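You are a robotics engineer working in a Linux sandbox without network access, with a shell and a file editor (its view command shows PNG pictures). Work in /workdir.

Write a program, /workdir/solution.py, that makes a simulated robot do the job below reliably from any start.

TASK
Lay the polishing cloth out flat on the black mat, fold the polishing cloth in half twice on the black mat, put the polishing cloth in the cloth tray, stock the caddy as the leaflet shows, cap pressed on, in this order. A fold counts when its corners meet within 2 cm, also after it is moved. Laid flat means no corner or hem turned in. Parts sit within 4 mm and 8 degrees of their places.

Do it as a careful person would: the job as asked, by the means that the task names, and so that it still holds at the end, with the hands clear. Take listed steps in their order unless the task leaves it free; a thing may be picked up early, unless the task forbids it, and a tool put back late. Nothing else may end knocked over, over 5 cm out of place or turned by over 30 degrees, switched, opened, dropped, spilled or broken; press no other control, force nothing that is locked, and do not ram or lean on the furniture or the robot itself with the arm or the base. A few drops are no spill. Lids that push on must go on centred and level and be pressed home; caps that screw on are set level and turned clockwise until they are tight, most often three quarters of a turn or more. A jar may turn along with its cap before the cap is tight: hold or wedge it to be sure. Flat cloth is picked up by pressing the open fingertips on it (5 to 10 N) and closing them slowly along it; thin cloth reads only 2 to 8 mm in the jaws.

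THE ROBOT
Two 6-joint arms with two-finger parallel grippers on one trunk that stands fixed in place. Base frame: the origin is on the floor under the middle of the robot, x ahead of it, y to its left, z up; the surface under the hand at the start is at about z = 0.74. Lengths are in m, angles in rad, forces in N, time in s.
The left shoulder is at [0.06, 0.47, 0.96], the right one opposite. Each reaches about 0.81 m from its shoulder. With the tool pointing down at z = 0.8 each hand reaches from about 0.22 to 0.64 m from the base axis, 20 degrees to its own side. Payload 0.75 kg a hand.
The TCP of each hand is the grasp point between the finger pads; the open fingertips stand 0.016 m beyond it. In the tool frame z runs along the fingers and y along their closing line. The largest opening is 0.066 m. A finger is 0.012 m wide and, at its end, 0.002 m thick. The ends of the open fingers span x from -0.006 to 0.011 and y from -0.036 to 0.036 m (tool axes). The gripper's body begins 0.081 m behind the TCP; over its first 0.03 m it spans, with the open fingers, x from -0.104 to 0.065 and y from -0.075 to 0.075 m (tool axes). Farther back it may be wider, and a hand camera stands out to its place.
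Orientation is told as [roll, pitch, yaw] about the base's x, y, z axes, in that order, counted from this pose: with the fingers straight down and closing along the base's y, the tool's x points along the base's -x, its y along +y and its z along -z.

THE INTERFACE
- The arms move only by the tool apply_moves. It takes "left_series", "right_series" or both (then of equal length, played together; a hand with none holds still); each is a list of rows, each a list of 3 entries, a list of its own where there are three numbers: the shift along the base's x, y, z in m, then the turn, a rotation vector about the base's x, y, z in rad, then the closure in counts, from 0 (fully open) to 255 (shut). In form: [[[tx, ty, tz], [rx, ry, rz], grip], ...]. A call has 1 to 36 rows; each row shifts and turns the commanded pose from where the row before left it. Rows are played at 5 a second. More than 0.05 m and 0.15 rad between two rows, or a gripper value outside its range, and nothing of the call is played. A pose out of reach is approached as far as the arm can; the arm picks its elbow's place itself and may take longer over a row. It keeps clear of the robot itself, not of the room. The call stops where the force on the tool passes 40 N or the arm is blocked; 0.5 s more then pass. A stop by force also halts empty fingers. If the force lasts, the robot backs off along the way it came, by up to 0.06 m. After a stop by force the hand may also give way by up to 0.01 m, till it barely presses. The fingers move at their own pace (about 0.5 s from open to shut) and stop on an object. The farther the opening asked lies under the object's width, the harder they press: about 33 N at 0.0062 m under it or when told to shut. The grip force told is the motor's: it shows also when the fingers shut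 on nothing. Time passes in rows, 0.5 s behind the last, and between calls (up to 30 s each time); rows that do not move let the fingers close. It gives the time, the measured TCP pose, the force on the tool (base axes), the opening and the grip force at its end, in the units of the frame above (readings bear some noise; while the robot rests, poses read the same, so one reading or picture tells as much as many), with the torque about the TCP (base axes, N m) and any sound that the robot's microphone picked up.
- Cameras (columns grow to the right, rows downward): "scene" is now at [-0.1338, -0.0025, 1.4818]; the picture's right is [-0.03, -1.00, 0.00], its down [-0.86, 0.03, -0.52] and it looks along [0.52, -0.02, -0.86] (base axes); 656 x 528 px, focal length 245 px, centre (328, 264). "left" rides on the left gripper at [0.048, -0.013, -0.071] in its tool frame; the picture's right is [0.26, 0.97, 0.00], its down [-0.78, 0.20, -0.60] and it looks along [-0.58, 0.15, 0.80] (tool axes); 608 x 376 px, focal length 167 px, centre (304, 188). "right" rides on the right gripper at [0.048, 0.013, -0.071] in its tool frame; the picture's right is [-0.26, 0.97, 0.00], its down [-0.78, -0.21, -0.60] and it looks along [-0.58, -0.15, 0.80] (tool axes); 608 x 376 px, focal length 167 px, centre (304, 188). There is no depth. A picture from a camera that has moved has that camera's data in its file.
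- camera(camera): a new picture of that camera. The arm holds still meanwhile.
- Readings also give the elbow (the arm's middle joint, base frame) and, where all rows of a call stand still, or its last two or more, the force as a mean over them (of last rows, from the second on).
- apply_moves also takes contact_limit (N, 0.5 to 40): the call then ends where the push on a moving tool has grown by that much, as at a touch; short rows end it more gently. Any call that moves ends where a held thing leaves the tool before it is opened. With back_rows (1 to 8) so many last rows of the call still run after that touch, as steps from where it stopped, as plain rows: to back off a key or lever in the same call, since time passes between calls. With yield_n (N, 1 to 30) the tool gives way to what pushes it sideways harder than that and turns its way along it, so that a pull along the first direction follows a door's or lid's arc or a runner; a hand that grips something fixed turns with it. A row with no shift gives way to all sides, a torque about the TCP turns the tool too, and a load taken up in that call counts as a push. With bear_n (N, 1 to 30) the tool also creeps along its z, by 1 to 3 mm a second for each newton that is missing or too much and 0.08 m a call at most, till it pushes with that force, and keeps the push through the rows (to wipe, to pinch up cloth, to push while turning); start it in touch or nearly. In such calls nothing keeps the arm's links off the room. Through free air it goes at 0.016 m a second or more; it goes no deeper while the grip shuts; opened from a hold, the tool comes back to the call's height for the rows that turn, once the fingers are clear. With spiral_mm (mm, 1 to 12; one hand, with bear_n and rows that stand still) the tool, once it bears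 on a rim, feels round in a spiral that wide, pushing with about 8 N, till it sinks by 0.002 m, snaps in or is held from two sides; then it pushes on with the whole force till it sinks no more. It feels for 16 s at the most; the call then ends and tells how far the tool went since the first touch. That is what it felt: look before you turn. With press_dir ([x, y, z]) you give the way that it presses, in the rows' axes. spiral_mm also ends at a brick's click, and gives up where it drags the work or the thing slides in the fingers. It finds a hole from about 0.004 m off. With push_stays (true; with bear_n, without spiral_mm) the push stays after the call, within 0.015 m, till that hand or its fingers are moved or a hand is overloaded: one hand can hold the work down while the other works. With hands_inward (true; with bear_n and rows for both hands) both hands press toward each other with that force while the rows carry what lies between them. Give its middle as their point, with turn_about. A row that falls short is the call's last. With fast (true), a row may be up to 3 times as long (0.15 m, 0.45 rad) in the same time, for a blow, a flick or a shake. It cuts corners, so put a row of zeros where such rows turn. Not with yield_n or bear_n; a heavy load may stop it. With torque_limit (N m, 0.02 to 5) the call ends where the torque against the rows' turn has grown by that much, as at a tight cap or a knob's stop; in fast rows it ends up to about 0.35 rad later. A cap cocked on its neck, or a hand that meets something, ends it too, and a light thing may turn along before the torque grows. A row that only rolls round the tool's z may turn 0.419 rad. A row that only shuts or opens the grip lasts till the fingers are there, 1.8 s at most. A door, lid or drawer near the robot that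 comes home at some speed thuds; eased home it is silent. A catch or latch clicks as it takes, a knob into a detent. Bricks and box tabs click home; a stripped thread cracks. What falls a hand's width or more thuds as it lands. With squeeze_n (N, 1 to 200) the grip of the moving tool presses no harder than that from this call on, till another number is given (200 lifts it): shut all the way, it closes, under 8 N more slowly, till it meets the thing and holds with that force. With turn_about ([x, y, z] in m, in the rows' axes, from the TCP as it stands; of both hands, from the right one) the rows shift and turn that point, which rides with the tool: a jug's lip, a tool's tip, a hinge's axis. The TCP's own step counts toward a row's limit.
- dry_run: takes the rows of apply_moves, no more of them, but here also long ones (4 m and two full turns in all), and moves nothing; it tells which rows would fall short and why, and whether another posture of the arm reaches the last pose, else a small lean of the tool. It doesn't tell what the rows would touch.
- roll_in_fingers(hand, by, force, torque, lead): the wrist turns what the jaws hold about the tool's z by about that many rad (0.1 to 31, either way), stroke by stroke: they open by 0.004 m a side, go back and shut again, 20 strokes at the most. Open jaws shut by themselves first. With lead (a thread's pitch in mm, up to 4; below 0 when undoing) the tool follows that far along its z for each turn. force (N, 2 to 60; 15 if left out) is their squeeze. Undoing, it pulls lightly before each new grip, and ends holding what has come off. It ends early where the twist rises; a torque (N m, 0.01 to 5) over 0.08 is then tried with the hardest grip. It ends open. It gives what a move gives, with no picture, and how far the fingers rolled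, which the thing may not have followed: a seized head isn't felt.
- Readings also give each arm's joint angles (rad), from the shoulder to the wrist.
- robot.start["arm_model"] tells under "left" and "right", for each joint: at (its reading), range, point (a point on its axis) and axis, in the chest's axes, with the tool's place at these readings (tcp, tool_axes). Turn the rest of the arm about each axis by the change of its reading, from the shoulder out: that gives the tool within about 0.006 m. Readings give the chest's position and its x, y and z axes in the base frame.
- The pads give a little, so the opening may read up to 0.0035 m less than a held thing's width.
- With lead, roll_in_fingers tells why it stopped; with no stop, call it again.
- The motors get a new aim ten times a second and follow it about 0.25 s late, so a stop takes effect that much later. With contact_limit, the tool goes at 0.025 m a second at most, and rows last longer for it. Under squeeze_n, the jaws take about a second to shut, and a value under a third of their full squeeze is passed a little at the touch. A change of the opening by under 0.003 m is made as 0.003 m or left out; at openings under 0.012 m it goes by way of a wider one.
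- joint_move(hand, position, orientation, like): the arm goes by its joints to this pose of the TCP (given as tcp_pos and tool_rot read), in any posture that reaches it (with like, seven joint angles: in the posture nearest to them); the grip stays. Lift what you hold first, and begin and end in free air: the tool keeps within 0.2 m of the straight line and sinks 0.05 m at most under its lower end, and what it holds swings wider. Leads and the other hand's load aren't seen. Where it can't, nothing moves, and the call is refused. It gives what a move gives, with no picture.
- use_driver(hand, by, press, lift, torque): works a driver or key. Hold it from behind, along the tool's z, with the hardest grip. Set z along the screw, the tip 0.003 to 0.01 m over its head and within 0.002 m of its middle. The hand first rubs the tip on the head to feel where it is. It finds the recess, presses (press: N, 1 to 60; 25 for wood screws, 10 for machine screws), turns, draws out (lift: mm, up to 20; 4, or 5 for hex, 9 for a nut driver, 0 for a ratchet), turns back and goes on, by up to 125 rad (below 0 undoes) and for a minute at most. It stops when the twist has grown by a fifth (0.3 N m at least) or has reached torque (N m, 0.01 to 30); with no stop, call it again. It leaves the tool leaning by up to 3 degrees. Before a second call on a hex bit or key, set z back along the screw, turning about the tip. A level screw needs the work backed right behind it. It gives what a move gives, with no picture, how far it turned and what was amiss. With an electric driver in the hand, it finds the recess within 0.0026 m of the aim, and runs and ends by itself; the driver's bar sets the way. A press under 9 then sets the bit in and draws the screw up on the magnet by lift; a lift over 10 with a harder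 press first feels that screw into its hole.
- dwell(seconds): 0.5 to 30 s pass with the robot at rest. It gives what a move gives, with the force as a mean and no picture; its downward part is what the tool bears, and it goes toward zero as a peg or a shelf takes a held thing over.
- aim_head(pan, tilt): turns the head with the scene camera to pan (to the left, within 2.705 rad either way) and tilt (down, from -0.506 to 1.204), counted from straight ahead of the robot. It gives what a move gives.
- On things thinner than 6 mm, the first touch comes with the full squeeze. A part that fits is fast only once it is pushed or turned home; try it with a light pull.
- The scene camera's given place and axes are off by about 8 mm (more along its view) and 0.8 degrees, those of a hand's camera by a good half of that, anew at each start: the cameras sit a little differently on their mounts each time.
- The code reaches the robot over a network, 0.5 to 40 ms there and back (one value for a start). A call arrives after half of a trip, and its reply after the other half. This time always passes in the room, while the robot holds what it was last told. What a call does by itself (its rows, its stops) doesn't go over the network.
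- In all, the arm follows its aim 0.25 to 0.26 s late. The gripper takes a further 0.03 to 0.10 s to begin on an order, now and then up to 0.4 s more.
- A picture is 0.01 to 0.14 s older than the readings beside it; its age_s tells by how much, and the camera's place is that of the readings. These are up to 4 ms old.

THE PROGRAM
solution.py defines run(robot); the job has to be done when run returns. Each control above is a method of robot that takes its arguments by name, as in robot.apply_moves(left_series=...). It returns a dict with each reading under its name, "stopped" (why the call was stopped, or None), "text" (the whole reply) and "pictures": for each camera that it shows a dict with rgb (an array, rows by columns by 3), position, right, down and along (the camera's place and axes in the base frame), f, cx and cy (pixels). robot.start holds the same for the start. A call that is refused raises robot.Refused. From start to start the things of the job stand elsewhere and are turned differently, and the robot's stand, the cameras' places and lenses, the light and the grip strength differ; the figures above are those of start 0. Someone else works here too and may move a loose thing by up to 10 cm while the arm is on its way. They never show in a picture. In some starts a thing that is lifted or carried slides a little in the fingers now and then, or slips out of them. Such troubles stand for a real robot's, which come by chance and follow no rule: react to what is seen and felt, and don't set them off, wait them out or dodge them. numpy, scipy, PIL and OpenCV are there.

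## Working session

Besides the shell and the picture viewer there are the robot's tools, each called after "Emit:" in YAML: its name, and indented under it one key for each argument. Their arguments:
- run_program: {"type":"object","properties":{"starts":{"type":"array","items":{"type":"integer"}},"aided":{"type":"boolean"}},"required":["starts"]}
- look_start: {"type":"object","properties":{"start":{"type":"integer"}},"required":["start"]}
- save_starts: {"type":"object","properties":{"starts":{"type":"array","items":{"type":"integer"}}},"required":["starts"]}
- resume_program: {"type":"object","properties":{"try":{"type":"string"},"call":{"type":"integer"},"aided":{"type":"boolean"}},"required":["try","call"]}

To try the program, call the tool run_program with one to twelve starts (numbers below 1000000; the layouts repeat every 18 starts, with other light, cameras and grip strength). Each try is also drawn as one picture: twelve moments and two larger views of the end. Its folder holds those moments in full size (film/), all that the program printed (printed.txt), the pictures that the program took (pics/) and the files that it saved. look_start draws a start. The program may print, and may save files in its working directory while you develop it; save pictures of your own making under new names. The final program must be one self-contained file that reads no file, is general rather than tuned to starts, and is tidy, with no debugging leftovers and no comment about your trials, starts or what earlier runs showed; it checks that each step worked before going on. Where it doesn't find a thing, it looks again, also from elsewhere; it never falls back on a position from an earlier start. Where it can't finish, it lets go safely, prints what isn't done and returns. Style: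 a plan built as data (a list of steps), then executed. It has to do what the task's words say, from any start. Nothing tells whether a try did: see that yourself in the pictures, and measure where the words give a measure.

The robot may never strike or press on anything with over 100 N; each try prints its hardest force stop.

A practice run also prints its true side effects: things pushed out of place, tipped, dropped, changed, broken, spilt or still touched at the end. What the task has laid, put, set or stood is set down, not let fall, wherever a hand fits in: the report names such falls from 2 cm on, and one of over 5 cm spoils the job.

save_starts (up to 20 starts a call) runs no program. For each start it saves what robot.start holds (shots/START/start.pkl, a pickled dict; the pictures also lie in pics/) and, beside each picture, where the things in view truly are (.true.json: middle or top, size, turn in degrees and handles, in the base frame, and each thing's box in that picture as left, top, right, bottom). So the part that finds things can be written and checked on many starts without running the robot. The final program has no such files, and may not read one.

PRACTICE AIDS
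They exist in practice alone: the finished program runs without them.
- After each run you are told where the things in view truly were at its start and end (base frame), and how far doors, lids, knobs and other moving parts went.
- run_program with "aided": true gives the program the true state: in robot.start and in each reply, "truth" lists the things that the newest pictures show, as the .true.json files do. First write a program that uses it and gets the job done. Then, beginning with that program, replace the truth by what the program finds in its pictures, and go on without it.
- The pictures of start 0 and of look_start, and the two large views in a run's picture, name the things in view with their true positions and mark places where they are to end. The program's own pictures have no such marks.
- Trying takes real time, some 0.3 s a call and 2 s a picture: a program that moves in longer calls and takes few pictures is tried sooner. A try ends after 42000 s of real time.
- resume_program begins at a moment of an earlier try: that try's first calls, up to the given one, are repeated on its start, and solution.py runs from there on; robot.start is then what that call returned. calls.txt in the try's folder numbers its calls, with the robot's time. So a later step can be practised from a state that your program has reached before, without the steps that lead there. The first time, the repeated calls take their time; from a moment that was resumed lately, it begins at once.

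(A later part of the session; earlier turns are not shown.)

```bash
cd /workdir && cat dev/src/60_stock.py
```

```text
# ---------------------------------------------------------------- stocking the caddy

# Where the hands look for a thing that the head does not see.
LOOKOUTS = (("right", 0.58, -0.42), ("right", 0.42, -0.52), ("right", 0.42, -0.12), ("left", 0.48, 0.08),
            ("left", 0.52, 0.33), ("right", 0.72, -0.42))
CAP_FORCES = 12.0, 21.0, 30.0


def floor_at(job, point):
    tray, yaw = job.tray
    if np.abs((point - tray) @ rot_z(yaw))[:2].max() < TRAY_SIDE / 2 - 0.005:
        return TRAY_FLOOR
    return MAT_TOP if job.room.mat_margin(point) > 0 else TABLE


def spot_part(job, view, kind, near=None):
    """A loose part in a picture: anywhere on the table, or else near a place."""
    room = job.room

    def allowed(point):
        if near is not None:
            return apart(point, near) < 0.03
        return (room.near < point[0] < room.far and room.right < point[1] < room.left
                and box_gaps(point[None], *job.leaflet)[0] > 0
                and all(apart(point, job.caddy.seat(done).foot) > 0.03 for done in job.stocked))

    return find_part(view, kind, lambda point: floor_at(job, point), allowed)


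def look_at(job, arm, point, yaw, height=CLEAR_HEIGHT):
    """A picture of a point, taken between the open fingers with their tips at this height."""
    arm.grip = 0
    for lean in np.arange(0.0, 0.9, 0.1):
        axes = turn(lean * np.cross(heading(arm.outward(point)), UP)) @ tool_axes(yaw)
        ray = axes @ [-0.25, 0.0, 1.0]
        camera = point + ray * (height + (axes @ (arm.mount[0] - FINGERTIP))[2] - point[2]) / ray[2]
        pose = camera - axes @ arm.mount[0], axes
        if arm.strain(pose) < 1.2:
            return job.look_from(arm, pose)
    raise Failed(f"a place is out of the {arm.name} arm's reach")


def take_stock(job):
    """Finds the tray, the leaflet, the loose parts and roughly the caddy in the head's picture."""
    view = job.overview()
    job.find_tray(view)
    job.leaflet = find_leaflet(view, job.room)
    loose = {kind: spot_part(job, view, kind) for kind in KINDS if kind not in job.stocked}
    job.parts = {kind: part for kind, part in loose.items() if part}
    return rough_caddy(view, job.room)


def lookout_views(job, hands=HANDS):
    """Pictures of the table from the hands, taken one by one as they are asked for."""
    for hand, x, y in LOOKOUTS:
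        if hand in hands:
            arm, point = job.rig.arms[hand], np.array([x, y, TABLE])
            yield look_at(job, arm, point, arm.outward(point), TABLE + 0.2)


def measure_caddy(job, rough, kind):
    """Measures the caddy with the left hand's camera, a part's well best, and gives the picture."""
    arm = job.rig.left
    elsewhere = (rough_caddy(view, job.room) for view in lookout_views(job, ["left"]))
    for guess in filter(None, itertools.chain([rough, job.caddy], elsewhere)):
        outward = arm.outward(guess.middle)
        for spin in (0.0, 0.6, -0.6):
            yaw = outward + wrap(2 * (guess.yaw + np.pi / 2 - outward)) / 2 + spin
            view = look_at(job, arm, guess.middle + WELL_RIM * UP, yaw)
            caddy, score = fit_caddy(view, guess, job.stocked, BOTTLE if kind is CAP else kind)
            probe_caddy(job, view, caddy, score)  # DBG
            if score > 0.45:
                job.caddy = caddy
                job.parts.update({done: caddy.seat(done) for done in job.stocked})
                return view
    raise Failed("the caddy is not in view")


def is_seated(job, kind):
    view = measure_caddy(job, take_stock(job), kind)
    seat = job.caddy.seat(kind)
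    seen = find_part(view, kind, lambda _: seat.foot[2], lambda point: apart(point, seat.foot) < 0.02, False)
    probe_seat(job, view, seat, seen)  # DBG
    return seen is not None and apart(seen.foot, seat.foot) < 0.0045


def search(job, kind):
    for view in lookout_views(job):
        if part := spot_part(job, view, kind):
            return part
    raise Failed(f"the {kind.name} is not in view")


def reversed_part(part):
    return Part(part.kind, part.at(part.kind.height), -part.axis)


def find_open_end(job, cap):
    """Looks at a lying cap from both ends, and gives it with its foot at the open one."""
    arm, evidence = job.rig.left, 0.0
    for way in (-1, 1):
        yaw = arm.outward(cap.foot)
        axes = tool_axes(yaw + 0.75 * wrap(bearing(-way * cap.axis) - yaw))
        middle = cap.at(CAP.height / 2)
        view = job.look_from(arm, arm.within_reach(at_height(middle + 0.05 * way * cap.axis, TABLE + 0.045), axes))
        seen = spot_part(job, view, CAP, middle)
        if seen is None or seen.upright:
            raise Failed("the cap is not where it was")
        cap = seen if seen.axis @ cap.axis > 0 else reversed_part(seen)
        evidence += hollowness(view, cap)
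        probe_cap(job, view, cap, evidence)  # DBG
    if abs(evidence) < 0.12:
        raise Failed("the cap's open end is not in view")
    return cap if evidence > 0 else reversed_part(cap)


def pick(job, move):
    """Looks at the part from just above, grips it, and gives its place in the tool's frame;
    None where it needs a new plan."""
    rig, arm, part = job.rig, move.arm, move.part
    kind, grip = part.kind, part.at(part.kind.grip_height)
    top = part.at(kind.height)[2] if part.upright else grip[2] + kind.radius
    arm.grip = closure(opening_for(kind))
    view = job.look_from(arm, raised(move.pick, min(top, grip[2] + 0.04) + 0.03))
    seen = spot_part(job, view, kind, grip)
    probe_seen(job, view, kind, seen)  # DBG
    if seen is None:
        raise Failed(f"the {kind.name} is not where it was")
    job.parts[kind] = seen = reversed_part(seen) if kind is CAP and seen.axis @ part.axis < -0.5 else seen
    if apart(seen.at(kind.grip_height), grip) > 0.008 or seen.axis @ part.axis < np.cos(0.2):
        return None
    axes = turn(np.cross(part.axis, seen.axis)) @ move.pick[1]
    pose = seen.at(kind.grip_height) - axes @ GRIP_POINT, axes
    if rig.follow({arm: [(pose[0] + 0.015 * UP, axes), pose]}, 0.012):
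        raise Failed("a hand struck something")
    rig.settle({arm: pose}, 0.001, 3)
    rig.stand({arm: [255] * 8}, squeeze_n=kind.squeeze)
    place, axes = arm.pose
    axis = seen.axis @ axes
    by_ends = abs(axis[1]) > 0.7
    if not 0.7 < arm.width / (kind.height if by_ends else 2 * kind.radius) < 1.15:
        let_go(rig, arm)
        raise Failed(f"the {kind.name} is not in the fingers")
    axis = unit(axis * ([0, 1, 0] if by_ends else [1, 0, 1]))
    return Part(kind, (seen.at(kind.grip_height) - place) @ axes * [1, 0, 1] - kind.grip_height * axis, axis)


def pose_for(held, goal, axes):
    """The tool's pose near `axes` that puts the held part at the goal."""
    if goal.upright:
        axes = turn(np.cross(axes @ held.axis, UP)) @ axes
    height = 0.0 if goal.upright else held.kind.grip_height
    return goal.at(height) - axes @ held.at(height), axes


class Slipped(Failed):
    """A part has left the fingers."""


def haul(rig, arm, poses, pace):
    """Moves a gripped part through the poses."""
    width = arm.width
    stopped = rig.follow({arm: poses}, pace)
    if arm.width < 0.6 * width or "left the tool" in (stopped or ""):
        raise Slipped("a part slipped out of the fingers")
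    if stopped:
        raise Failed("a hand struck something")


def let_go(rig, arm):
    rig.stand({arm: [closure(min(OPENING, arm.width + 0.012))] * 3})
    rig.follow({arm: [(arm.place + 0.03 * UP, arm.pose[1])]}, 0.015)


def set_down(job, arm, held, pose):
    haul(job.rig, arm, [(pose[0] + 0.008 * UP, pose[1])], 0.015)
    haul(job.rig, arm, [(pose[0] - 0.001 * UP, pose[1])], 0.004)
    probe_held(job, arm, held, 'down')  # DBG


def hover(rig, arm, pose, height):
    above = pose[0] + height * UP, pose[1]
    haul(rig, arm, [above], 0.012)
    rig.settle({arm: above}, 0.0005, 4)


def insert(job, arm, held, pose):
    """Lowers a part into its well, feeling round for it where the rim is in the way."""
    rig, depth = job.rig, entry_depth(held.kind)
    hover(rig, arm, pose, depth + 0.004)
    probe_held(job, arm, held, 'above', True)  # DBG
    haul(rig, arm, [(pose[0] + (depth - 0.009) * UP, pose[1])], 0.004)
    if (arm.place - pose[0])[2] > depth - 0.003:
        note('SPIRAL', mm(arm.place - pose[0] - depth * UP))  # DBG
        rig.stand({arm: [arm.grip] * 10}, bear_n=4, spiral_mm=5, press_dir=[0, 0, -1])
    haul(rig, arm, [(at_height(arm.place, pose[0][2] - 0.001), pose[1])], 0.006)
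    probe_held(job, arm, held, 'in', True)  # DBG
    if (arm.place - pose[0])[2] > depth / 2:
        raise Failed(f"the {held.kind.name} does not go into its well")


def press_home(rig, arm, offset, snaps):
    """Presses harder and harder; tells whether more than so many snaps have been heard."""
    for force in CAP_FORCES:
        rig.press([arm], force, offset)
        if rig.snaps > snaps:
            break
    rig.ease([arm])
    return rig.snaps > snaps


def put_cap_on(job, arm, held, pose):
    rig, snaps = job.rig, job.rig.snaps
    hover(rig, arm, pose, entry_depth(CAP) + 0.004)
    probe_held(job, arm, held, 'above', True)  # DBG
    haul(rig, arm, [(pose[0] - 0.002 * UP, pose[1])], 0.005)
    if (arm.place - pose[0])[2] > 0.011 and rig.snaps == snaps:
        raise Failed("the cap does not go over the nozzle")
    job.cap_pressed = press_home(rig, arm, GRIP_POINT, snaps)


def press_loose_cap(job):
    """Presses a cap that sits loose on the bottle with the shut fingertips."""
    arm, top = job.rig.left, job.caddy.seat(CAP).at(CAP.height)
    arm.grip = 255
    pose = arm.within_reach(top + 0.006 * UP, tool_axes(arm.outward(top)))
    job.approach(arm, pose)
    job.rig.settle({arm: pose})
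    press_home(job.rig, arm, FINGERTIP, job.rig.snaps)
    job.cap_pressed = True


def bring(job, move, finish):
    """Carries a part along its planned way, and back where it cannot be left at the end. Tells whether it moved."""
    rig, arm = job.rig, move.arm
    held = pick(job, move)
    if held is None:
        return False
    level = move.route[0][0][2]
    try:
        haul(rig, arm, [(at_height(arm.place, level), arm.pose[1])], 0.015)
        haul(rig, arm, move.route[1:], 0.025)
        finish(job, arm, held, pose_for(held, move.goal, move.place[1]))
    except Slipped:
        raise
    except Failed:
        rig.ease([arm])
        haul(rig, arm, [(at_height(arm.place, level), arm.pose[1])], 0.015)
        nearest = int(np.argmin([apart(place, arm.place) for place, _ in move.route]))
        haul(rig, arm, move.route[nearest::-1], 0.025)
        set_down(job, arm, held, pose_for(held, move.part, move.pick[1]))
        raise
    finally:
        let_go(rig, arm)
    job.parts[held.kind] = move.goal
    return True


def next_move(job, kind):
    """The way into the caddy where the left hand can take it, or else to the mat between the arms."""
    rig, part = job.rig, job.parts[kind]
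    if kind is CAP and not part.upright and any(apart(part.foot, goal.foot) < 0.04 and abs(part.axis @ goal.axis) > 0.9
                                                for goal in relay_goals(job, kind, True)):
        job.parts[kind] = part = find_open_end(job, part)
        if move := plan_move(job, rig.left, part, [job.caddy.seat(kind)], entry_depth(kind)):
            return move, put_cap_on
    if kind is not CAP and part.upright:
        if move := plan_move(job, rig.left, part, [job.caddy.seat(kind)], entry_depth(kind)):
            return move, insert
    arms = sorted(rig.arms.values(), key=lambda arm: apart(arm.shoulder, part.foot))
    for lying, arm in itertools.product((True,) if kind is CAP else (False, True), arms):
        if move := plan_move(job, arm, part, relay_goals(job, kind, lying)):
            return move, set_down
    raise Failed(f"no hand can take the {kind.name} where it is")


def stock(job, kind):
    """Puts one part in its place, and looks that it sits there."""
    for attempt in range(8):
        try:
            if is_seated(job, kind):
                if kind is not CAP or job.cap_pressed:
                    job.stocked.append(kind)
                    return
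                press_loose_cap(job)
                continue
            if kind not in job.parts or attempt % 3 == 2:
                job.parts[kind] = search(job, kind)
            for _ in range(5):
                move, finish = next_move(job, kind)
                if bring(job, move, finish) and finish is not set_down:
                    break
        except Failed as trouble:
            print(f"Looking again for the {kind.name}: {trouble}.")
    raise Failed(f"the {kind.name} is not in its place")


def right_blower(job):
    """The rubber bulb may cling to its well at a slant; lifted a little and let go, it stands up."""
    rig, arm = job.rig, job.rig.left
    for _ in range(4):
        view = measure_caddy(job, None, BLOWER)
        seat = job.caddy.seat(BLOWER)
        note('nozzle', mm(nozzle_offset(view, seat)))  # DBG
        if nozzle_offset(view, seat) < 0.004:
            return
        grips = sum(grips_on(arm, seat, Clutter(job, BLOWER), OPENING).values(), [])
        if not grips:
            break
        _, pose = min(grips, key=first_item)
        job.approach(arm, pose)
        rig.settle({arm: pose})
        rig.stand({arm: [255] * 8}, squeeze_n=BLOWER.squeeze)
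        hover(rig, arm, pose, 0.002)
        let_go(rig, arm)
    raise Failed("the dust blower leans in its well")
```

```bash
cd /workdir && cat dev/src/00_base.py dev/src/10_arm.py dev/src/25_survey.py
```

```text
"""Fold the polishing cloth, put it in its tray and stock the cleaning caddy."""
import itertools
from dataclasses import dataclass
from functools import partial
from operator import itemgetter
from typing import Callable

import cv2
import numpy as np
from scipy import ndimage
from scipy.optimize import least_squares
from scipy.spatial.transform import Rotation

TABLE = 0.74
MAT_TOP = TABLE + 0.002
MAT_SIDE = 0.42
UP = np.array([0.0, 0.0, 1.0])
HANDS = ("left", "right")
first_item = itemgetter(0)


class Failed(Exception):
    """A step that did not work."""


# ---------------------------------------------------------------- geometry

def rot_z(a):
    c, s = np.cos(a), np.sin(a)
    return np.array([[c, -s, 0.0], [s, c, 0.0], [0.0, 0.0, 1.0]])


def rot_y(a):
    c, s = np.cos(a), np.sin(a)
    return np.array([[c, 0.0, s], [0.0, 1.0, 0.0], [-s, 0.0, c]])


def turn(vector):
    return cv2.Rodrigues(np.asarray(vector, float))[0]


def turn_vector(matrix):
    return Rotation.from_matrix(matrix).as_rotvec()


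def unit(v):
    v = np.asarray(v, float)
    return v / max(np.linalg.norm(v), 1e-12)


def wrap(a):
    return (a + np.pi) % (2 * np.pi) - np.pi


def bearing(v):
    return np.arctan2(v[1], v[0])


def heading(a):
    return np.array([np.cos(a), np.sin(a), 0.0])


def quarters(yaw):
    """The four ways of a square turned by `yaw`: back, right, ahead, left."""
    return np.array([heading(yaw + k * np.pi / 2) for k in (2, 3, 0, 1)])


def at_height(p, z):
    return np.array([p[0], p[1], z])


def apart(a, b):
    """Level distance of two places."""
    return float(np.hypot(a[0] - b[0], a[1] - b[1]))


FINGERS_DOWN = np.diag([-1.0, 1.0, -1.0])


def tool_axes(yaw, lean=0.0):
    """Fingers closing level, across the way `yaw`, and leaning that way by `lean`."""
    return rot_z(yaw) @ rot_y(-lean) @ FINGERS_DOWN


# ---------------------------------------------------------------- arms

UPPER_ARM = np.array([0.05955, 0.0, 0.3])
FOREARM = 0.3
HAND_LENGTH = 0.1997
JOINT_LOW = np.array([-3.0, -1.75, 0.36, -3.0, -1.75, -2.98])
JOINT_HIGH = np.array([3.0, 1.19, 3.04, 3.0, 2.12, 2.98])
JOINT_PLAY = np.array([2.0, 8.5, 6.0, 1.0, 2.0, 3.5]) * 1e-3
JOINT_STIFFNESS = np.array([90.0, 205.0, 265.0, 45.0, 105.0, 20.0])
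ARM_ERROR_SPREAD = np.r_[[0.008] * 3, [0.006] * 2, 0.015, 0.008, 0.008, [0.04] * 3,
                         [0.006] * 3, [0.006] * 3]
NO_ERROR = np.zeros(len(ARM_ERROR_SPREAD))
OPENING = 0.066
FULL_SQUEEZE = 200.0
FINGERTIP = np.array([0.0035, 0.0, 0.016])
# The hand as balls in the tool's frame: x, y, z, radius. A finger's y counts from its pad.
FINGER_BALLS = np.array([[0.003, 0.001, 0.011, 0.005], [0.003, 0.004, -0.002, 0.007],
                         [0.002, 0.008, -0.020, 0.011], [0.0, 0.013, -0.042, 0.018],
                         [0.0, 0.016, -0.066, 0.022]])
HAND_BALLS = np.array([[0.0, 0.048, -0.100, 0.030], [0.0, -0.048, -0.100, 0.030],
                       [0.0, 0.0, -0.105, 0.038], [0.052, 0.0, -0.078, 0.022],
                       [-0.050, 0.0, -0.135, 0.030], [-0.095, 0.012, -0.125, 0.032],
                       [-0.095, -0.012, -0.125, 0.032], [0.0, 0.0, -0.150, 0.040]])


def read_axes(angles):
    return Rotation.from_euler("xyz", angles).as_matrix() @ FINGERS_DOWN


def picture_axes(picture):
    u, _, v = np.linalg.svd(np.stack([picture["right"], picture["down"], picture["along"]], 1))
    return u @ v


class Arm:
    """Kinematics of one arm. `error` holds the shoulder's shift and tilt, the joints'
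    offsets and the shift and turn of the camera's mount."""

    def __init__(self, name, start):
        self.name = name
        self.side = 1 if name == "left" else -1
        self.shoulder = np.add(start["chest position"], start["arm_model"][name]["point"][1])
        self.error = NO_ERROR
        self.lead = np.zeros(6)
        self.push = np.zeros(6)
        self.grip = 0
        self.read(start)
        picture = start["pictures"][name]
        place, axes = self.forward(self.joints, NO_ERROR)
        self.mount = axes.T @ (picture["position"] - place), axes.T @ picture_axes(picture)

    def read(self, reply):
        q, s = reply[self.name + "_joint angles"], -self.side
        self.joints = self.refine(np.array([s * q[0], q[1], q[3], s * q[4], q[5], s * q[6]]),
                                  reply[self.name + "_tcp_pos"],
                                  read_axes(reply[self.name + "_tool_rot"]))
        self.width = reply[self.name + "_width"]
        self.force = np.array(reply[self.name + "_contact_force"])

    def refine(self, joints, place, axes):
        """Coarse joint readings, sharpened by the pose read with them."""
        def miss(q):
            p, r = self.forward(q, NO_ERROR)
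            return np.r_[p - place, 0.2 * turn_vector(r @ axes.T)]
        now = miss(joints)
        slope = np.stack([(miss(joints + d) - now) / 1e-5 for d in 1e-5 * np.eye(6)], 1)
        return joints - np.linalg.solve(slope.T @ slope + 1e-3 * np.eye(6), slope.T @ now)

    def chain(self, joints, error=None):
        """Elbow, wrist and the tool's axes."""
        e = self.error if error is None else error
        q = joints + e[5:11]
        waist = turn([e[3], e[4], 0.0]) @ rot_z(q[0])
        elbow = self.shoulder + e[:3] + waist @ rot_y(q[1]) @ UPPER_ARM
        forearm = waist @ rot_y(q[1] + q[2])
        axes = forearm @ rot_z(q[3]) @ rot_y(q[4]) @ rot_z(q[5])
        return elbow, elbow + FOREARM * forearm[:, 2], axes

    def forward(self, joints, error=None):
        _, wrist, axes = self.chain(joints, error)
        return wrist + HAND_LENGTH * axes[:, 2], axes

    def camera_pose(self, joints, error=None):
        e = self.error if error is None else error
        place, axes = self.forward(joints, e)
        return place + axes @ (self.mount[0] + e[11:14]), axes @ turn(e[14:17]) @ self.mount[1]

    def inverse(self, place, axes, near=None):
        """Joint readings for a true pose, the wrist unrolled or else nearest to `near`."""
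        e = self.error
        base = turn([e[3], e[4], 0.0])
        wrist = base.T @ (place - HAND_LENGTH * axes[:, 2] - self.shoulder - e[:3])
        upper, span = np.linalg.norm(UPPER_ARM), np.linalg.norm(wrist)
        cosine = (span ** 2 - upper ** 2 - FOREARM ** 2) / (2 * upper * FOREARM)
        if abs(cosine) >= 1:
            return None
        bend, crook = np.arccos(cosine), np.arctan2(UPPER_ARM[0], UPPER_ARM[2])
        waist = bearing(wrist)
        lift = (np.arctan2(np.hypot(wrist[0], wrist[1]), wrist[2]) - crook
                - np.arctan2(FOREARM * np.sin(bend), upper + FOREARM * cosine))
        m = (base @ rot_z(waist) @ rot_y(lift + bend + crook)).T @ axes
        roll, pitch = np.arctan2(m[1, 2], m[0, 2]), np.arccos(np.clip(m[2, 2], -1, 1))
        options = []
        for r, p in ((roll, pitch), (wrap(roll + np.pi), -pitch)):
            rest = (rot_z(r) @ rot_y(p)).T @ m
            options.append(np.array([waist, lift, bend + crook, r, p, bearing(rest[:, 0])]) - e[5:11])
        best = min(options, key=lambda q: abs(q[3] - (0.0 if near is None else near[3])))
        return best if (best > JOINT_LOW).all() and (best < JOINT_HIGH).all() else None

    @property
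    def pose(self):
        return self.forward(self.joints)

    @property
    def place(self):
        return self.pose[0]

    @property
    def tip(self):
        place, axes = self.pose
        return place + axes @ FINGERTIP

    def give(self, force, offset):
        """How far the soft joints give when the tool's point `offset` pushes with `force`."""
        poses = [self.forward(self.joints + d) for d in np.r_[np.zeros((1, 6)), 1e-5 * np.eye(6)]]
        points = np.array([place + axes @ offset for place, axes in poses])
        return (points[1:] - points[0]) @ force / 1e-5 / JOINT_STIFFNESS

    def balls(self, joints, width):
        """Middles and radii of balls that fill the fingers, the hand and the forearm."""
        elbow, wrist, axes = self.chain(joints)
        finger = FINGER_BALLS + [0.0, width / 2, 0.0, 0.0]
        hand = np.r_[finger, finger * [1, -1, 1, 1], HAND_BALLS]
        middles = wrist + (hand[:, :3] + [0.0, 0.0, HAND_LENGTH]) @ axes.T
        return np.r_[middles, np.linspace(wrist, elbow, 6)], np.r_[hand[:, 3], [0.05] * 6]

    def outward(self, place):
        return bearing(np.asarray(place)[:2] - self.shoulder[:2])

    def strain(self, pose):
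        """Grows as a pose nears full stretch, a straight wrist or a joint's end."""
        q = self.inverse(*pose)
        if q is None or q[2] < 0.42:
            return np.inf
        return (4 * max(0.0, 0.75 - q[2]) + 4 * max(0.0, 0.4 - q[4]) + 0.2 * abs(q[3])
                + max(0.0, abs(q[5]) - 2.2))

    def within_reach(self, point, axes, offset=FINGERTIP):
        """The pose with the tool's point `offset` at `point`, leaning outward if it has to."""
        hinge = np.cross(heading(self.outward(point)), UP)
        for elbow, lean in itertools.product((0.55, 0.4), np.arange(0.0, 1.0, 0.03)):
            leaning = turn(lean * hinge) @ axes
            joints = self.inverse(point - leaning @ offset, leaning)
            if joints is not None and joints[2] > elbow:
                return point - leaning @ offset, leaning
        raise Failed(f"a place is out of the {self.name} arm's reach")


def flipped(joints):
    """The same pose with the wrist rolled half round and bent the other way."""
    return np.r_[joints[:3], wrap(joints[3] + np.pi), -joints[4], wrap(joints[5] + np.pi)]


def gap_between(a, b):
    """The least gap of two sets of balls."""
    return float((np.linalg.norm(a[0][:, None] - b[0], axis=2) - a[1][:, None] - b[1]).min())


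def closure(width):
    return int(round(np.clip(255 * (1 - width / OPENING), 0, 255)))


def blend(a, b, share):
    return a[0] + share * (b[0] - a[0]), turn(share * turn_vector(b[1] @ a[1].T)) @ a[1]


def steps_between(a, b, pace):
    """Rows needed from one pose to the next at `pace` metres a row."""
    spin = np.linalg.norm(turn_vector(b[1] @ a[1].T))
    return max(np.linalg.norm(b[0] - a[0]) / pace, spin / min(0.11, 6 * pace))


class Rig:
    """The robot, moved in true poses."""

    def __init__(self, robot):
        self.robot = robot
        self.arms = {name: Arm(name, robot.start) for name in HANDS}
        self.left, self.right = self.arms["left"], self.arms["right"]
        self.scene_error = np.zeros(6)
        self.snaps = 0

    def call(self, control, **arguments):
        try:
            reply = getattr(self.robot, control)(**arguments)
        except self.robot.Refused as refusal:
            raise Failed(f"the robot refused a move ({refusal})") from None
        self.snaps += "snap" in reply["text"].partition("heard:")[2].partition("\n")[0]
        for arm in self.arms.values():
            arm.read(reply)
            if reply["stopped"]:
                arm.push, arm.lead = np.zeros(6), np.zeros(6)
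        return reply

    def rows(self, arm, path):
        """Rows along a joint path, led by the joints' friction."""
        rows, before = [], arm.joints
        aim = arm.forward(before + arm.lead, NO_ERROR)
        for joints in path:
            arm.lead = np.clip(arm.lead + 8 * (joints - before), -JOINT_PLAY, JOINT_PLAY)
            place, axes = arm.forward(joints + arm.lead, NO_ERROR)
            shift, spin = place - aim[0], turn_vector(axes @ aim[1].T)
            share = min(1.0, 0.0495 / (np.linalg.norm(shift) + 1e-9),
                        0.148 / (np.linalg.norm(spin) + 1e-9))
            rows.append([(share * shift).tolist(), (share * spin).tolist(), arm.grip])
            aim, before = (aim[0] + share * shift, turn(share * spin) @ aim[1]), joints
        return rows

    def play(self, paths, **options):
        """Runs joint paths of equal length; tells why they were stopped, if they were."""
        series = {arm.name + "_series": self.rows(arm, path) for arm, path in paths.items()}
        for first in range(0, len(next(iter(series.values()))), 36):
            part = {name: rows[first:first + 36] for name, rows in series.items()}
            stopped = self.call("apply_moves", **part, **options)["stopped"]
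            if stopped:
                return stopped
        return None

    def follow(self, routes, pace=0.025, **options):
        """Straight lines through each arm's poses, the arms keeping in step."""
        poses = {arm: [arm.pose] + list(route) for arm, route in routes.items()}
        paths = {arm: [arm.joints] for arm in routes}
        for leg in range(len(next(iter(routes.values())))):
            count = max(steps_between(p[leg], p[leg + 1], pace) for p in poses.values())
            count = max(1, int(np.ceil(count - 0.05)))
            for (arm, p), k in itertools.product(poses.items(), range(1, count + 1)):
                joints = arm.inverse(*blend(p[leg], p[leg + 1], k / count), near=paths[arm][-1])
                if joints is None and k == count:
                    raise Failed(f"a place is out of the {arm.name} arm's reach")
                paths[arm].append(paths[arm][-1] if joints is None else joints)
        return self.play({arm: path[1:] for arm, path in paths.items()}, **options)

    def settle(self, goals, within=0.001, tries=4):
        """Corrects what the soft joints have left undone."""
        for _ in range(tries):
            off = {arm: [goal] for arm, goal in goals.items()
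                   if steps_between(arm.pose, goal, within) > 1}
            if not off or self.follow(off):
                break

    def swing(self, goals, pace=0.04):
        """Goes by the joints, through free air."""
        ends = {arm: arm.inverse(*goal) for arm, goal in goals.items()}
        if any(end is None for end in ends.values()):
            raise Failed("a place is out of reach")
        plain = {arm: end for arm, end in ends.items() if min(arm.joints[4], end[4]) > 0.12}
        count = 1
        for arm, end in plain.items():
            poses = [arm.forward(q) for q in np.linspace(arm.joints, end, 9)]
            longest = max(steps_between(a, b, pace) for a, b in zip(poses, poses[1:]))
            count = max(count, int(np.ceil(8 * longest)))
        if plain and self.play({arm: np.linspace(arm.joints, end, count + 1)[1:] for arm, end in plain.items()}):
            raise Failed("a hand was stopped on its way")
        for arm, end in ends.items():
            if arm not in plain or np.abs(arm.joints - end).max() > 0.3:
                self.take_posture(arm, end)

    def take_posture(self, arm, joints):
        place, axes = arm.forward(joints, NO_ERROR)
        q, s, before = joints.tolist(), -arm.side, arm.joints
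        self.call("joint_move", hand=arm.name, position=place.tolist(),
                  orientation=Rotation.from_matrix(axes @ FINGERS_DOWN).as_euler("xyz").tolist(),
                  like=[s * q[0], q[1], 0.0, q[2], s * q[3], q[4], s * q[5]])
        arm.lead = JOINT_PLAY * np.sign(joints - before)
        if np.linalg.norm(arm.place - arm.forward(joints)[0]) > 0.04:
            raise Failed(f"the {arm.name} arm did not arrive")

    def stand(self, closures, **options):
        """Rows that only work the fingers."""
        series = {}
        for arm, values in closures.items():
            series[arm.name + "_series"] = [[[0, 0, 0], [0, 0, 0], int(v)] for v in values]
            arm.grip = int(values[-1])
        return self.call("apply_moves", **series, **options)

    def bear(self, forces, offset=FINGERTIP):
        """Aims the joints so far beyond where they are that the tools push straight, without drift."""
        series = {}
        for arm, force in forces.items():
            push = arm.give(force, offset)
            old, new = (arm.forward(arm.joints + q, NO_ERROR) for q in (arm.push, push))
            count = int(np.ceil(steps_between(old, new, 0.006))) + 1
            row = [((new[0] - old[0]) / count).tolist(), (turn_vector(new[1] @ old[1].T) / count).tolist(), arm.grip]
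            series[arm], arm.push = [row] * count, push
        length = max(map(len, series.values())) + 2
        return self.call("apply_moves", **{
            arm.name + "_series": rows + [[[0, 0, 0], [0, 0, 0], arm.grip]] * (length - len(rows))
            for arm, rows in series.items()})["stopped"]

    def press(self, arms, force, offset=FINGERTIP):
        """Comes down from just above a surface till each tool bears on it with about `force`."""
        asked = dict.fromkeys(arms, 0.0)
        missing = dict.fromkeys(arms, force + 2.0)
        for _ in range(6):
            asked = {arm: asked[arm] + missing[arm] for arm in missing}
            if self.bear({arm: -value * UP for arm, value in asked.items()}, offset):
                raise Failed("a hand struck something")
            missing = {arm: force - arm.force[2] for arm in asked if abs(force - arm.force[2]) > 0.2 * force}
            if not missing:
                break

    def ease(self, arms):
        self.bear({arm: np.zeros(3) for arm in arms})

    def nudge(self, shifts, closures=None, rows=2):
        """Shifts the commanded poses, whatever the hands touch, while the fingers go to `closures`."""
        series = {}
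        for arm, shift in shifts.items():
            last = arm.grip if closures is None else closures
            grips, arm.grip = np.linspace(arm.grip, last, rows + 1)[1:], last
            series[arm.name + "_series"] = [[(shift / rows).tolist(), [0, 0, 0], int(g)] for g in grips]
        return self.call("apply_moves", **series)["stopped"]

    def open_to(self, arms, width):
        self.stand({arm: [closure(width)] * 2 for arm in arms})

    def look(self, arm=None):
        """A picture from a hand's camera, or else from the head's."""
        name = arm.name if arm else "scene"
        picture = self.robot.camera(camera=name)["pictures"][name]
        return View(self, arm, picture)


# ---------------------------------------------------------------- the job's state

CLEAR_HEIGHT = TABLE + 0.15
# For the left hand, mirrored for the right: x, y, z, yaw from outward, lean, spin.
SURVEY_POSES = (
    (0.36, 0.16, 0.98, -0.1, -0.25, 0.0),
    (0.33, 0.15, 0.93, -0.2, 0.35, 1.0),
    (0.44, 0.13, 0.93, 0.5, 0.10, 2.1),
    (0.53, 0.17, 0.95, -0.7, 0.30, 0.6),
    (0.55, 0.30, 0.94, 0.1, 0.00, -0.9),
    (0.47, 0.20, 0.92, -0.1, 0.45, -2.1),
    (0.38, 0.33, 0.95, -0.8, 0.20, -0.3),
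    (0.30, 0.22, 0.96, 0.6, 0.15, -0.7),
)


class Job:
    """The rig and what is known of the room and the things."""

    def __init__(self, robot):
        self.rig = Rig(robot)
        self.room = self.tray = self.caddy = self.caddy_home = self.leaflet = None
        self.parts, self.stocked = {}, []
        self.cap_pressed = False
        self.fold_heading = 0.0

    def rest_pose(self, arm):
        return np.array([0.2, arm.side * 0.44, 1.03]), tool_axes(-arm.side * 0.2)

    def off_wall(self, pose):
        """The pose, moved so far from the side wall that the hand can turn."""
        return np.maximum(pose[0], [-np.inf, self.room.right + 0.17, -np.inf]) if self.room else pose[0], pose[1]

    def lift(self, *arms):
        """Takes the fingertips straight up, above all that stands on the table, and away from the wall."""
        low = [arm for arm in arms if arm.tip[2] < CLEAR_HEIGHT - 0.018]
        if not low:
            return
        try:
            high = {arm: arm.within_reach(at_height(arm.tip, CLEAR_HEIGHT), arm.pose[1]) for arm in low}
            self.rig.follow({arm: [pose, self.off_wall(pose)] for arm, pose in high.items()}, 0.035)
        except Failed:
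            self.rig.nudge({arm: (CLEAR_HEIGHT - arm.tip[2]) * UP for arm in low}, rows=6)

    def approach(self, arm, pose):
        """Brings an empty hand over the table, and straight down to a pose."""
        above = arm.within_reach(at_height(pose[0], max(pose[0][2], CLEAR_HEIGHT + 0.01)), pose[1], np.zeros(3))
        self.park(*(other for other in self.rig.arms.values() if other is not arm))
        self.lift(arm)
        self.rig.swing({arm: self.off_wall(above)})
        if self.rig.follow({arm: [above, pose]}):
            raise Failed("a hand struck something")

    def look_from(self, arm, pose):
        self.approach(arm, pose)
        self.rig.call("dwell", seconds=0.5)
        return self.rig.look(arm)

    def park(self, *arms):
        """Takes the hands out of the head's view of the table."""
        arms = arms or self.rig.arms.values()
        away = [arm for arm in arms if np.linalg.norm(arm.place - self.rest_pose(arm)[0]) > 0.04]
        if away:
            self.lift(*away)
            self.rig.swing({arm: self.rest_pose(arm) for arm in away})

    def overview(self):
        self.park()
        return self.rig.look()

    def find_tray(self, view):
        """Looks for the tray; where the cloth hides its outline, it is where it was last seen."""
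        try:
            self.tray = find_tray(view, self.room)
        except Failed:
            if self.tray is None:
                raise
        return self.tray


def survey(job):
    """Calibrates cameras and arms on the edges of the mat and the table."""
    rig = job.rig
    rig.call("aim_head", pan=0.0, tilt=0.95)
    scene = job.overview()
    room = rough_room(scene)
    room, _ = adjust(rig, room, [scene], [table_outline(scene)], (10, 6, 4))
    taken = {arm: [] for arm in rig.arms.values()}
    for x, y, z, yaw, lean, spin in SURVEY_POSES:
        goals = {}
        for arm in taken:
            place = np.array([x, arm.side * y, z])
            axes = tool_axes(arm.outward(place) + arm.side * yaw, lean) @ rot_z(arm.side * spin)
            goals[arm] = place, axes
        rig.swing(goals)
        rig.call("dwell", seconds=0.5)
        for arm, views in taken.items():
            views.append(rig.look(arm))
    views, outlines = [scene], [table_outline(scene)]
    for own in taken.values():
        hidden = finger_shadow(own)
        views += own
        outlines += [table_outline(view, hidden) for view in own]
    job.room, shares = adjust(rig, room, views, outlines, (30, 25, 20, 14, 10, 6, 4, 3, 2, 2, 1.5))
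    if min(shares.values()) < 0.25:
        raise Failed("the pictures of the mat and the table do not agree")
```

```bash
cd /workdir && cat dev/build.py; echo -----; cat dev/dbg.py; echo -----; cat dev/xh.py; echo -----; cat dev/xc.py; echo -----; cat dev/x45.py; echo -----; cat dev/x46.py
```

```text
import sys,glob,re
parts=[open(f).read().strip('\n') for f in sorted(glob.glob('/workdir/dev/src/*.py'))]
src='\n\n\n'.join(parts)+'\n'
open('/workdir/dev/lib.py','w').write(src)
if sys.argv[1:]==['final']:
    open('/workdir/solution.py','w').write(''.join(l for l in src.splitlines(True) if not l.rstrip().endswith('# DBG')))
elif len(sys.argv)>1:
    open('/workdir/solution.py','w').write(src+''.join('\n\n'+open('/workdir/dev/'+a).read() for a in sys.argv[1:]))
-----
import pickle, time, os
np.set_printoptions(precision=4, suppress=True, linewidth=170)
TRUTH = {}
NCALL = [0]
def note_truth(r):
    for t in r.get('truth') or []:
        TRUTH[t['name'] + ('*' if 'top' in t else '')] = t
class Spy:
    def __init__(self, robot):
        self.robot, self.start, self.Refused = robot, robot.start, robot.Refused
        note_truth(robot.start)
    def __getattr__(self, name):
        def f(**kw):
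            r = getattr(self.robot, name)(**kw)
            NCALL[0] += 1
            note_truth(r)
            if 'left_tcp_pos' in r: open('poses.txt', 'a').write('%d %s %s L %s %s R %s %s\n' % (NCALL[0], name, [k for k in kw], mm(r['left_tcp_pos']), np.round(r['left_contact_force']), mm(r['right_tcp_pos']), np.round(r['right_contact_force'])))
            for l in r.get('text', '').splitlines():
                if ('sound' in l or 'heard' in l or 'click' in l) and 'snap' not in l: print('   [call %d %s]' % (NCALL[0], l[:80]))
            if r.get('stopped') and 'left the tool' not in r['stopped']: print('   [call %d stopped: %s]' % (NCALL[0], str(r['stopped'])[:150]))
            return r
        return f
def mine(job, p):
    m = TRUTH['black mat*']['top']
    return job.room.mat + (np.asarray(p) - m) @ rot_z(job.room.mat_yaw).T
def cloth_truth(job, tag=''):
    t = TRUTH['polishing cloth']
    c = mine(job, t['own_corners'])
    print(tag, 'call', NCALL[0], 'open', t['lies_open'], 'top', t['top_z'], 'corners', np.round(c, 3).tolist(), 'clock %.0f' % (time.time() - T0))
    return c
def save_state(job):
    r = job.rig
    d = {k: v for k, v in vars(job).items() if k not in ('rig', 'room')}
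    pickle.dump((job.room.numbers, r.scene_error, {h: (a.error, a.mount, a.lead, a.grip) for h, a in r.arms.items()}, TRUTH, NCALL[0]), open('state%d.pkl' % NCALL[0], 'wb'))
def load_state(robot, path):
    room, se, arms, tr, NCALL[0] = pickle.load(open(path, 'rb'))
    TRUTH.update(tr)
    rb = Spy(robot)
    st = dict(pickle.load(open('/workdir/shots/0/start.pkl', 'rb')))
    real = rb.start
    rb.start = st
    job = Job(rb)
    job.room, job.rig.scene_error = Room(room), se
    for h, a in job.rig.arms.items():
        a.error, a.mount, a.lead, a.grip = arms[h]
        if 'left_width' in real: a.read(real)
    job.rig.call('dwell', seconds=0.5)
    return job
T0 = time.time()
def run(robot):
    import traceback
    try: main(robot)
    except Exception as e:
        print('ERR', repr(e), [f'{f.name}:{f.lineno}' for f in traceback.extract_tb(e.__traceback__)][1:])
def mm(v): return (np.asarray(v) * 1e3).round().astype(int).tolist()
def note(*a): print(' ', *a)
PEEK = [False]
def peek(rig):
    if PEEK[0]:
        rig.look(); print('   corners', [mm(np.array(c) - [0, 0, .742]) for c in TRUTH['polishing cloth']['own_corners']])
-----
def variant():
    for i in range(100):
        try:
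            os.close(os.open('/workdir/v/lock%d' % i, os.O_CREAT | os.O_EXCL)); return i
        except FileExistsError: pass

-----
JOB = [None]; ORDER = [None]; STAGE = ['']; RES = []; LINE = []; PICS = []; PROBES = ['lifted', 'spine', 'held', 'picked']; STOP = [True]; TIMES = [0]
X, Y = np.eye(3)[:2]
SHORT = {'lay the cloth out flat': 'flat', 'fold the cloth in half': 'f1', 'turn the halved cloth': 'turn', 'fold the cloth in half again': 'f2', 'put the cloth in the tray': 'tray'}
def say(*a): LINE.append(' '.join(map(str, a)))
def note(*a): say(*a)
def report(job, cl, on_mat):
    TIMES[0] += 1
    if on_mat: say('FN'[not cl.is_flat] + ','.join('%d' % (h - 300) for h in mm(cl.hems)))
def record(**k): RES.append(k); pickle.dump(RES, open('res.pkl', 'wb'))
def truth(job=None): return mine(JOB[0], TRUTH['polishing cloth']['own_corners'])[ORDER[0] or [0, 1, 2, 3]]
def set_order():
    """nl, nr, fr, fl of the flat cloth"""
    ORDER[0] = None; c = truth(); m = c.mean(0)
    ORDER[0] = [int(np.argmax((c - m) @ d)) for d in ([-1, 1, 0], [-1, -1, 0], [1, -1, 0], [1, 1, 0])]; TRUTH['order'] = ORDER[0]
def gaps(tag):
    c = truth()
    if tag[:2] in ('f1', 'tu'): say('%s %d,%d' % (tag, *mm([apart(c[3], c[0]), apart(c[2], c[1])])))
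    else:
        c = c[[1, 2, 3, 0]]; d = c - c[0]
        say('%s x %d %d %d y %d %d %d W%d' % (tag, *mm(d[1:, 0]), *mm(d[1:, 1]), mm(max(np.linalg.norm(a - b) for a in c for b in c))))
def probe(rig, tag, extra=None):
    L, R = rig.left, rig.right
    if tag in PROBES or tag in PICS: rig.look()
    record(stage=STAGE[0], tag=tag, c=truth(), L=L.tip, R=R.tip, w=(L.width, R.width), extra=extra, call=NCALL[0])
    if tag in PICS: rig.look(L); rig.look(R)
    if tag == 'lifted': say('s%.1f' % extra[0])
    if tag == 'front': say('t%.0f/%.0f' % (extra[0] * 1e3, extra[1] * 1e3))
    if tag == 'ruck': c = extra[0]; say('r%d/%d' % tuple(mm([apart(c[1], c[2]), apart(c[0], c[3])])))
    if tag == 'felt': say('dz%.1f' % (extra * 1e3))
    if tag == 'picked': say('w%.1f' % (R.width * 1e3))
def stage_end(job, step, trouble=None):
    name = SHORT.get(step.name); STAGE[0] = {'flat': 'f1', 'f1': 'turn', 'turn': 'f2', 'f2': 'tray'}.get(name, STAGE[0])
    if trouble:
        say('FAIL@%d' % NCALL[0])
        if STOP[0] and name in ('turn', 'f2', 'tray') or name == 'f1' and 'meet' in str(trouble) and STOP[0]: clear_hands(job); job.rig.look(); gaps(name); record(stage=name, tag='end', c=truth(), call=NCALL[0]); raise SystemError
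        return
    if name or step.name == 'measure the table':
        job.overview()
        if name == 'flat': set_order(); say('flat%d' % TIMES[0])
        elif name and name != 'f1': gaps('%s@%d' % (name, NCALL[0]))
        record(stage=name, tag='end', c=truth(), call=NCALL[0]); save_state(job)
def resume(robot, path):
    job = JOB[0] = load_state(robot, '/workdir/runs/' + path); ORDER[0] = TRUTH.get('order'); return job
def true_at(job, name): return mine(job, TRUTH[name]['centre'])
def probe_caddy(*a): pass
def probe_seat(job, view, seat, seen):
    if TRUTH.get(BLOWER.name, {}).get('tilt', 0) > 2: say('BT%d@%s' % (TRUTH[BLOWER.name]['tilt'], seat.kind.name[-4:]))
def probe_cap(*a): pass
def probe_seen(*a): pass
def probe_held(*a): pass
def seated(job):
    job.overview(); c = TRUTH['cleaning caddy']; cd = Caddy(at_height(c['centre'], c['foot_top_z'][0]), np.radians(c['yaw']))
    say('END', *['%s%s' % (k.name[-4:], mm(np.array(TRUTH[k.name]['centre']) - cd.seat(k).at(k.height / 2))) + (' t%d' % TRUTH[k.name]['tilt']) * (TRUTH[k.name]['tilt'] > 3) for k in KINDS if k.name in TRUTH])
def auto_resume(robot, pattern):
    """the saved state whose tray and cloth are where they are now"""
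    import glob
    now = {t['name']: t for t in robot.camera(camera='scene')['truth'] if 'top' not in t}
    def miss(f):
        tr = pickle.load(open(f, 'rb'))[3]
        return np.abs(np.array(tr['polishing cloth']['own_corners']) - now['polishing cloth']['own_corners']).sum() + 100 * np.abs(np.array(tr['cloth tray']['centre']) - now['cloth tray']['centre']).sum()
    f = min(glob.glob('/workdir/runs/' + pattern + '/state*.pkl'), key=miss)
    job = resume(robot, f[len('/workdir/runs/'):]); NCALL[0] += 1; return job
-----
VARS = [{}]
def main(robot):
    V = variant() % len(VARS); globals().update(VARS[V]); say('V%d' % V); STOP[0] = True
    try:
        job = JOB[0] = Job(Spy(robot)); undone = execute(job, PLAN); clear_hands(job); seated(job); say(undone)
    except SystemError: pass
    finally: print(' | '.join(LINE))
-----
VARS = [dict(ANCHOR=True, LANDING=(0.044, 0.036)), dict(ANCHOR=False, LANDING=(0.044, 0.041))]
def main(robot):
    V = variant() % len(VARS); globals().update(VARS[V]); say('V%d' % V); PROBES.extend(['smooth', 'sighted', 'hem']); STOP[0] = True
    try:
        job = JOB[0] = Job(Spy(robot)); undone = execute(job, PLAN[:8]); say(undone)
    except SystemError: pass
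    finally: print(' | '.join(LINE))
```

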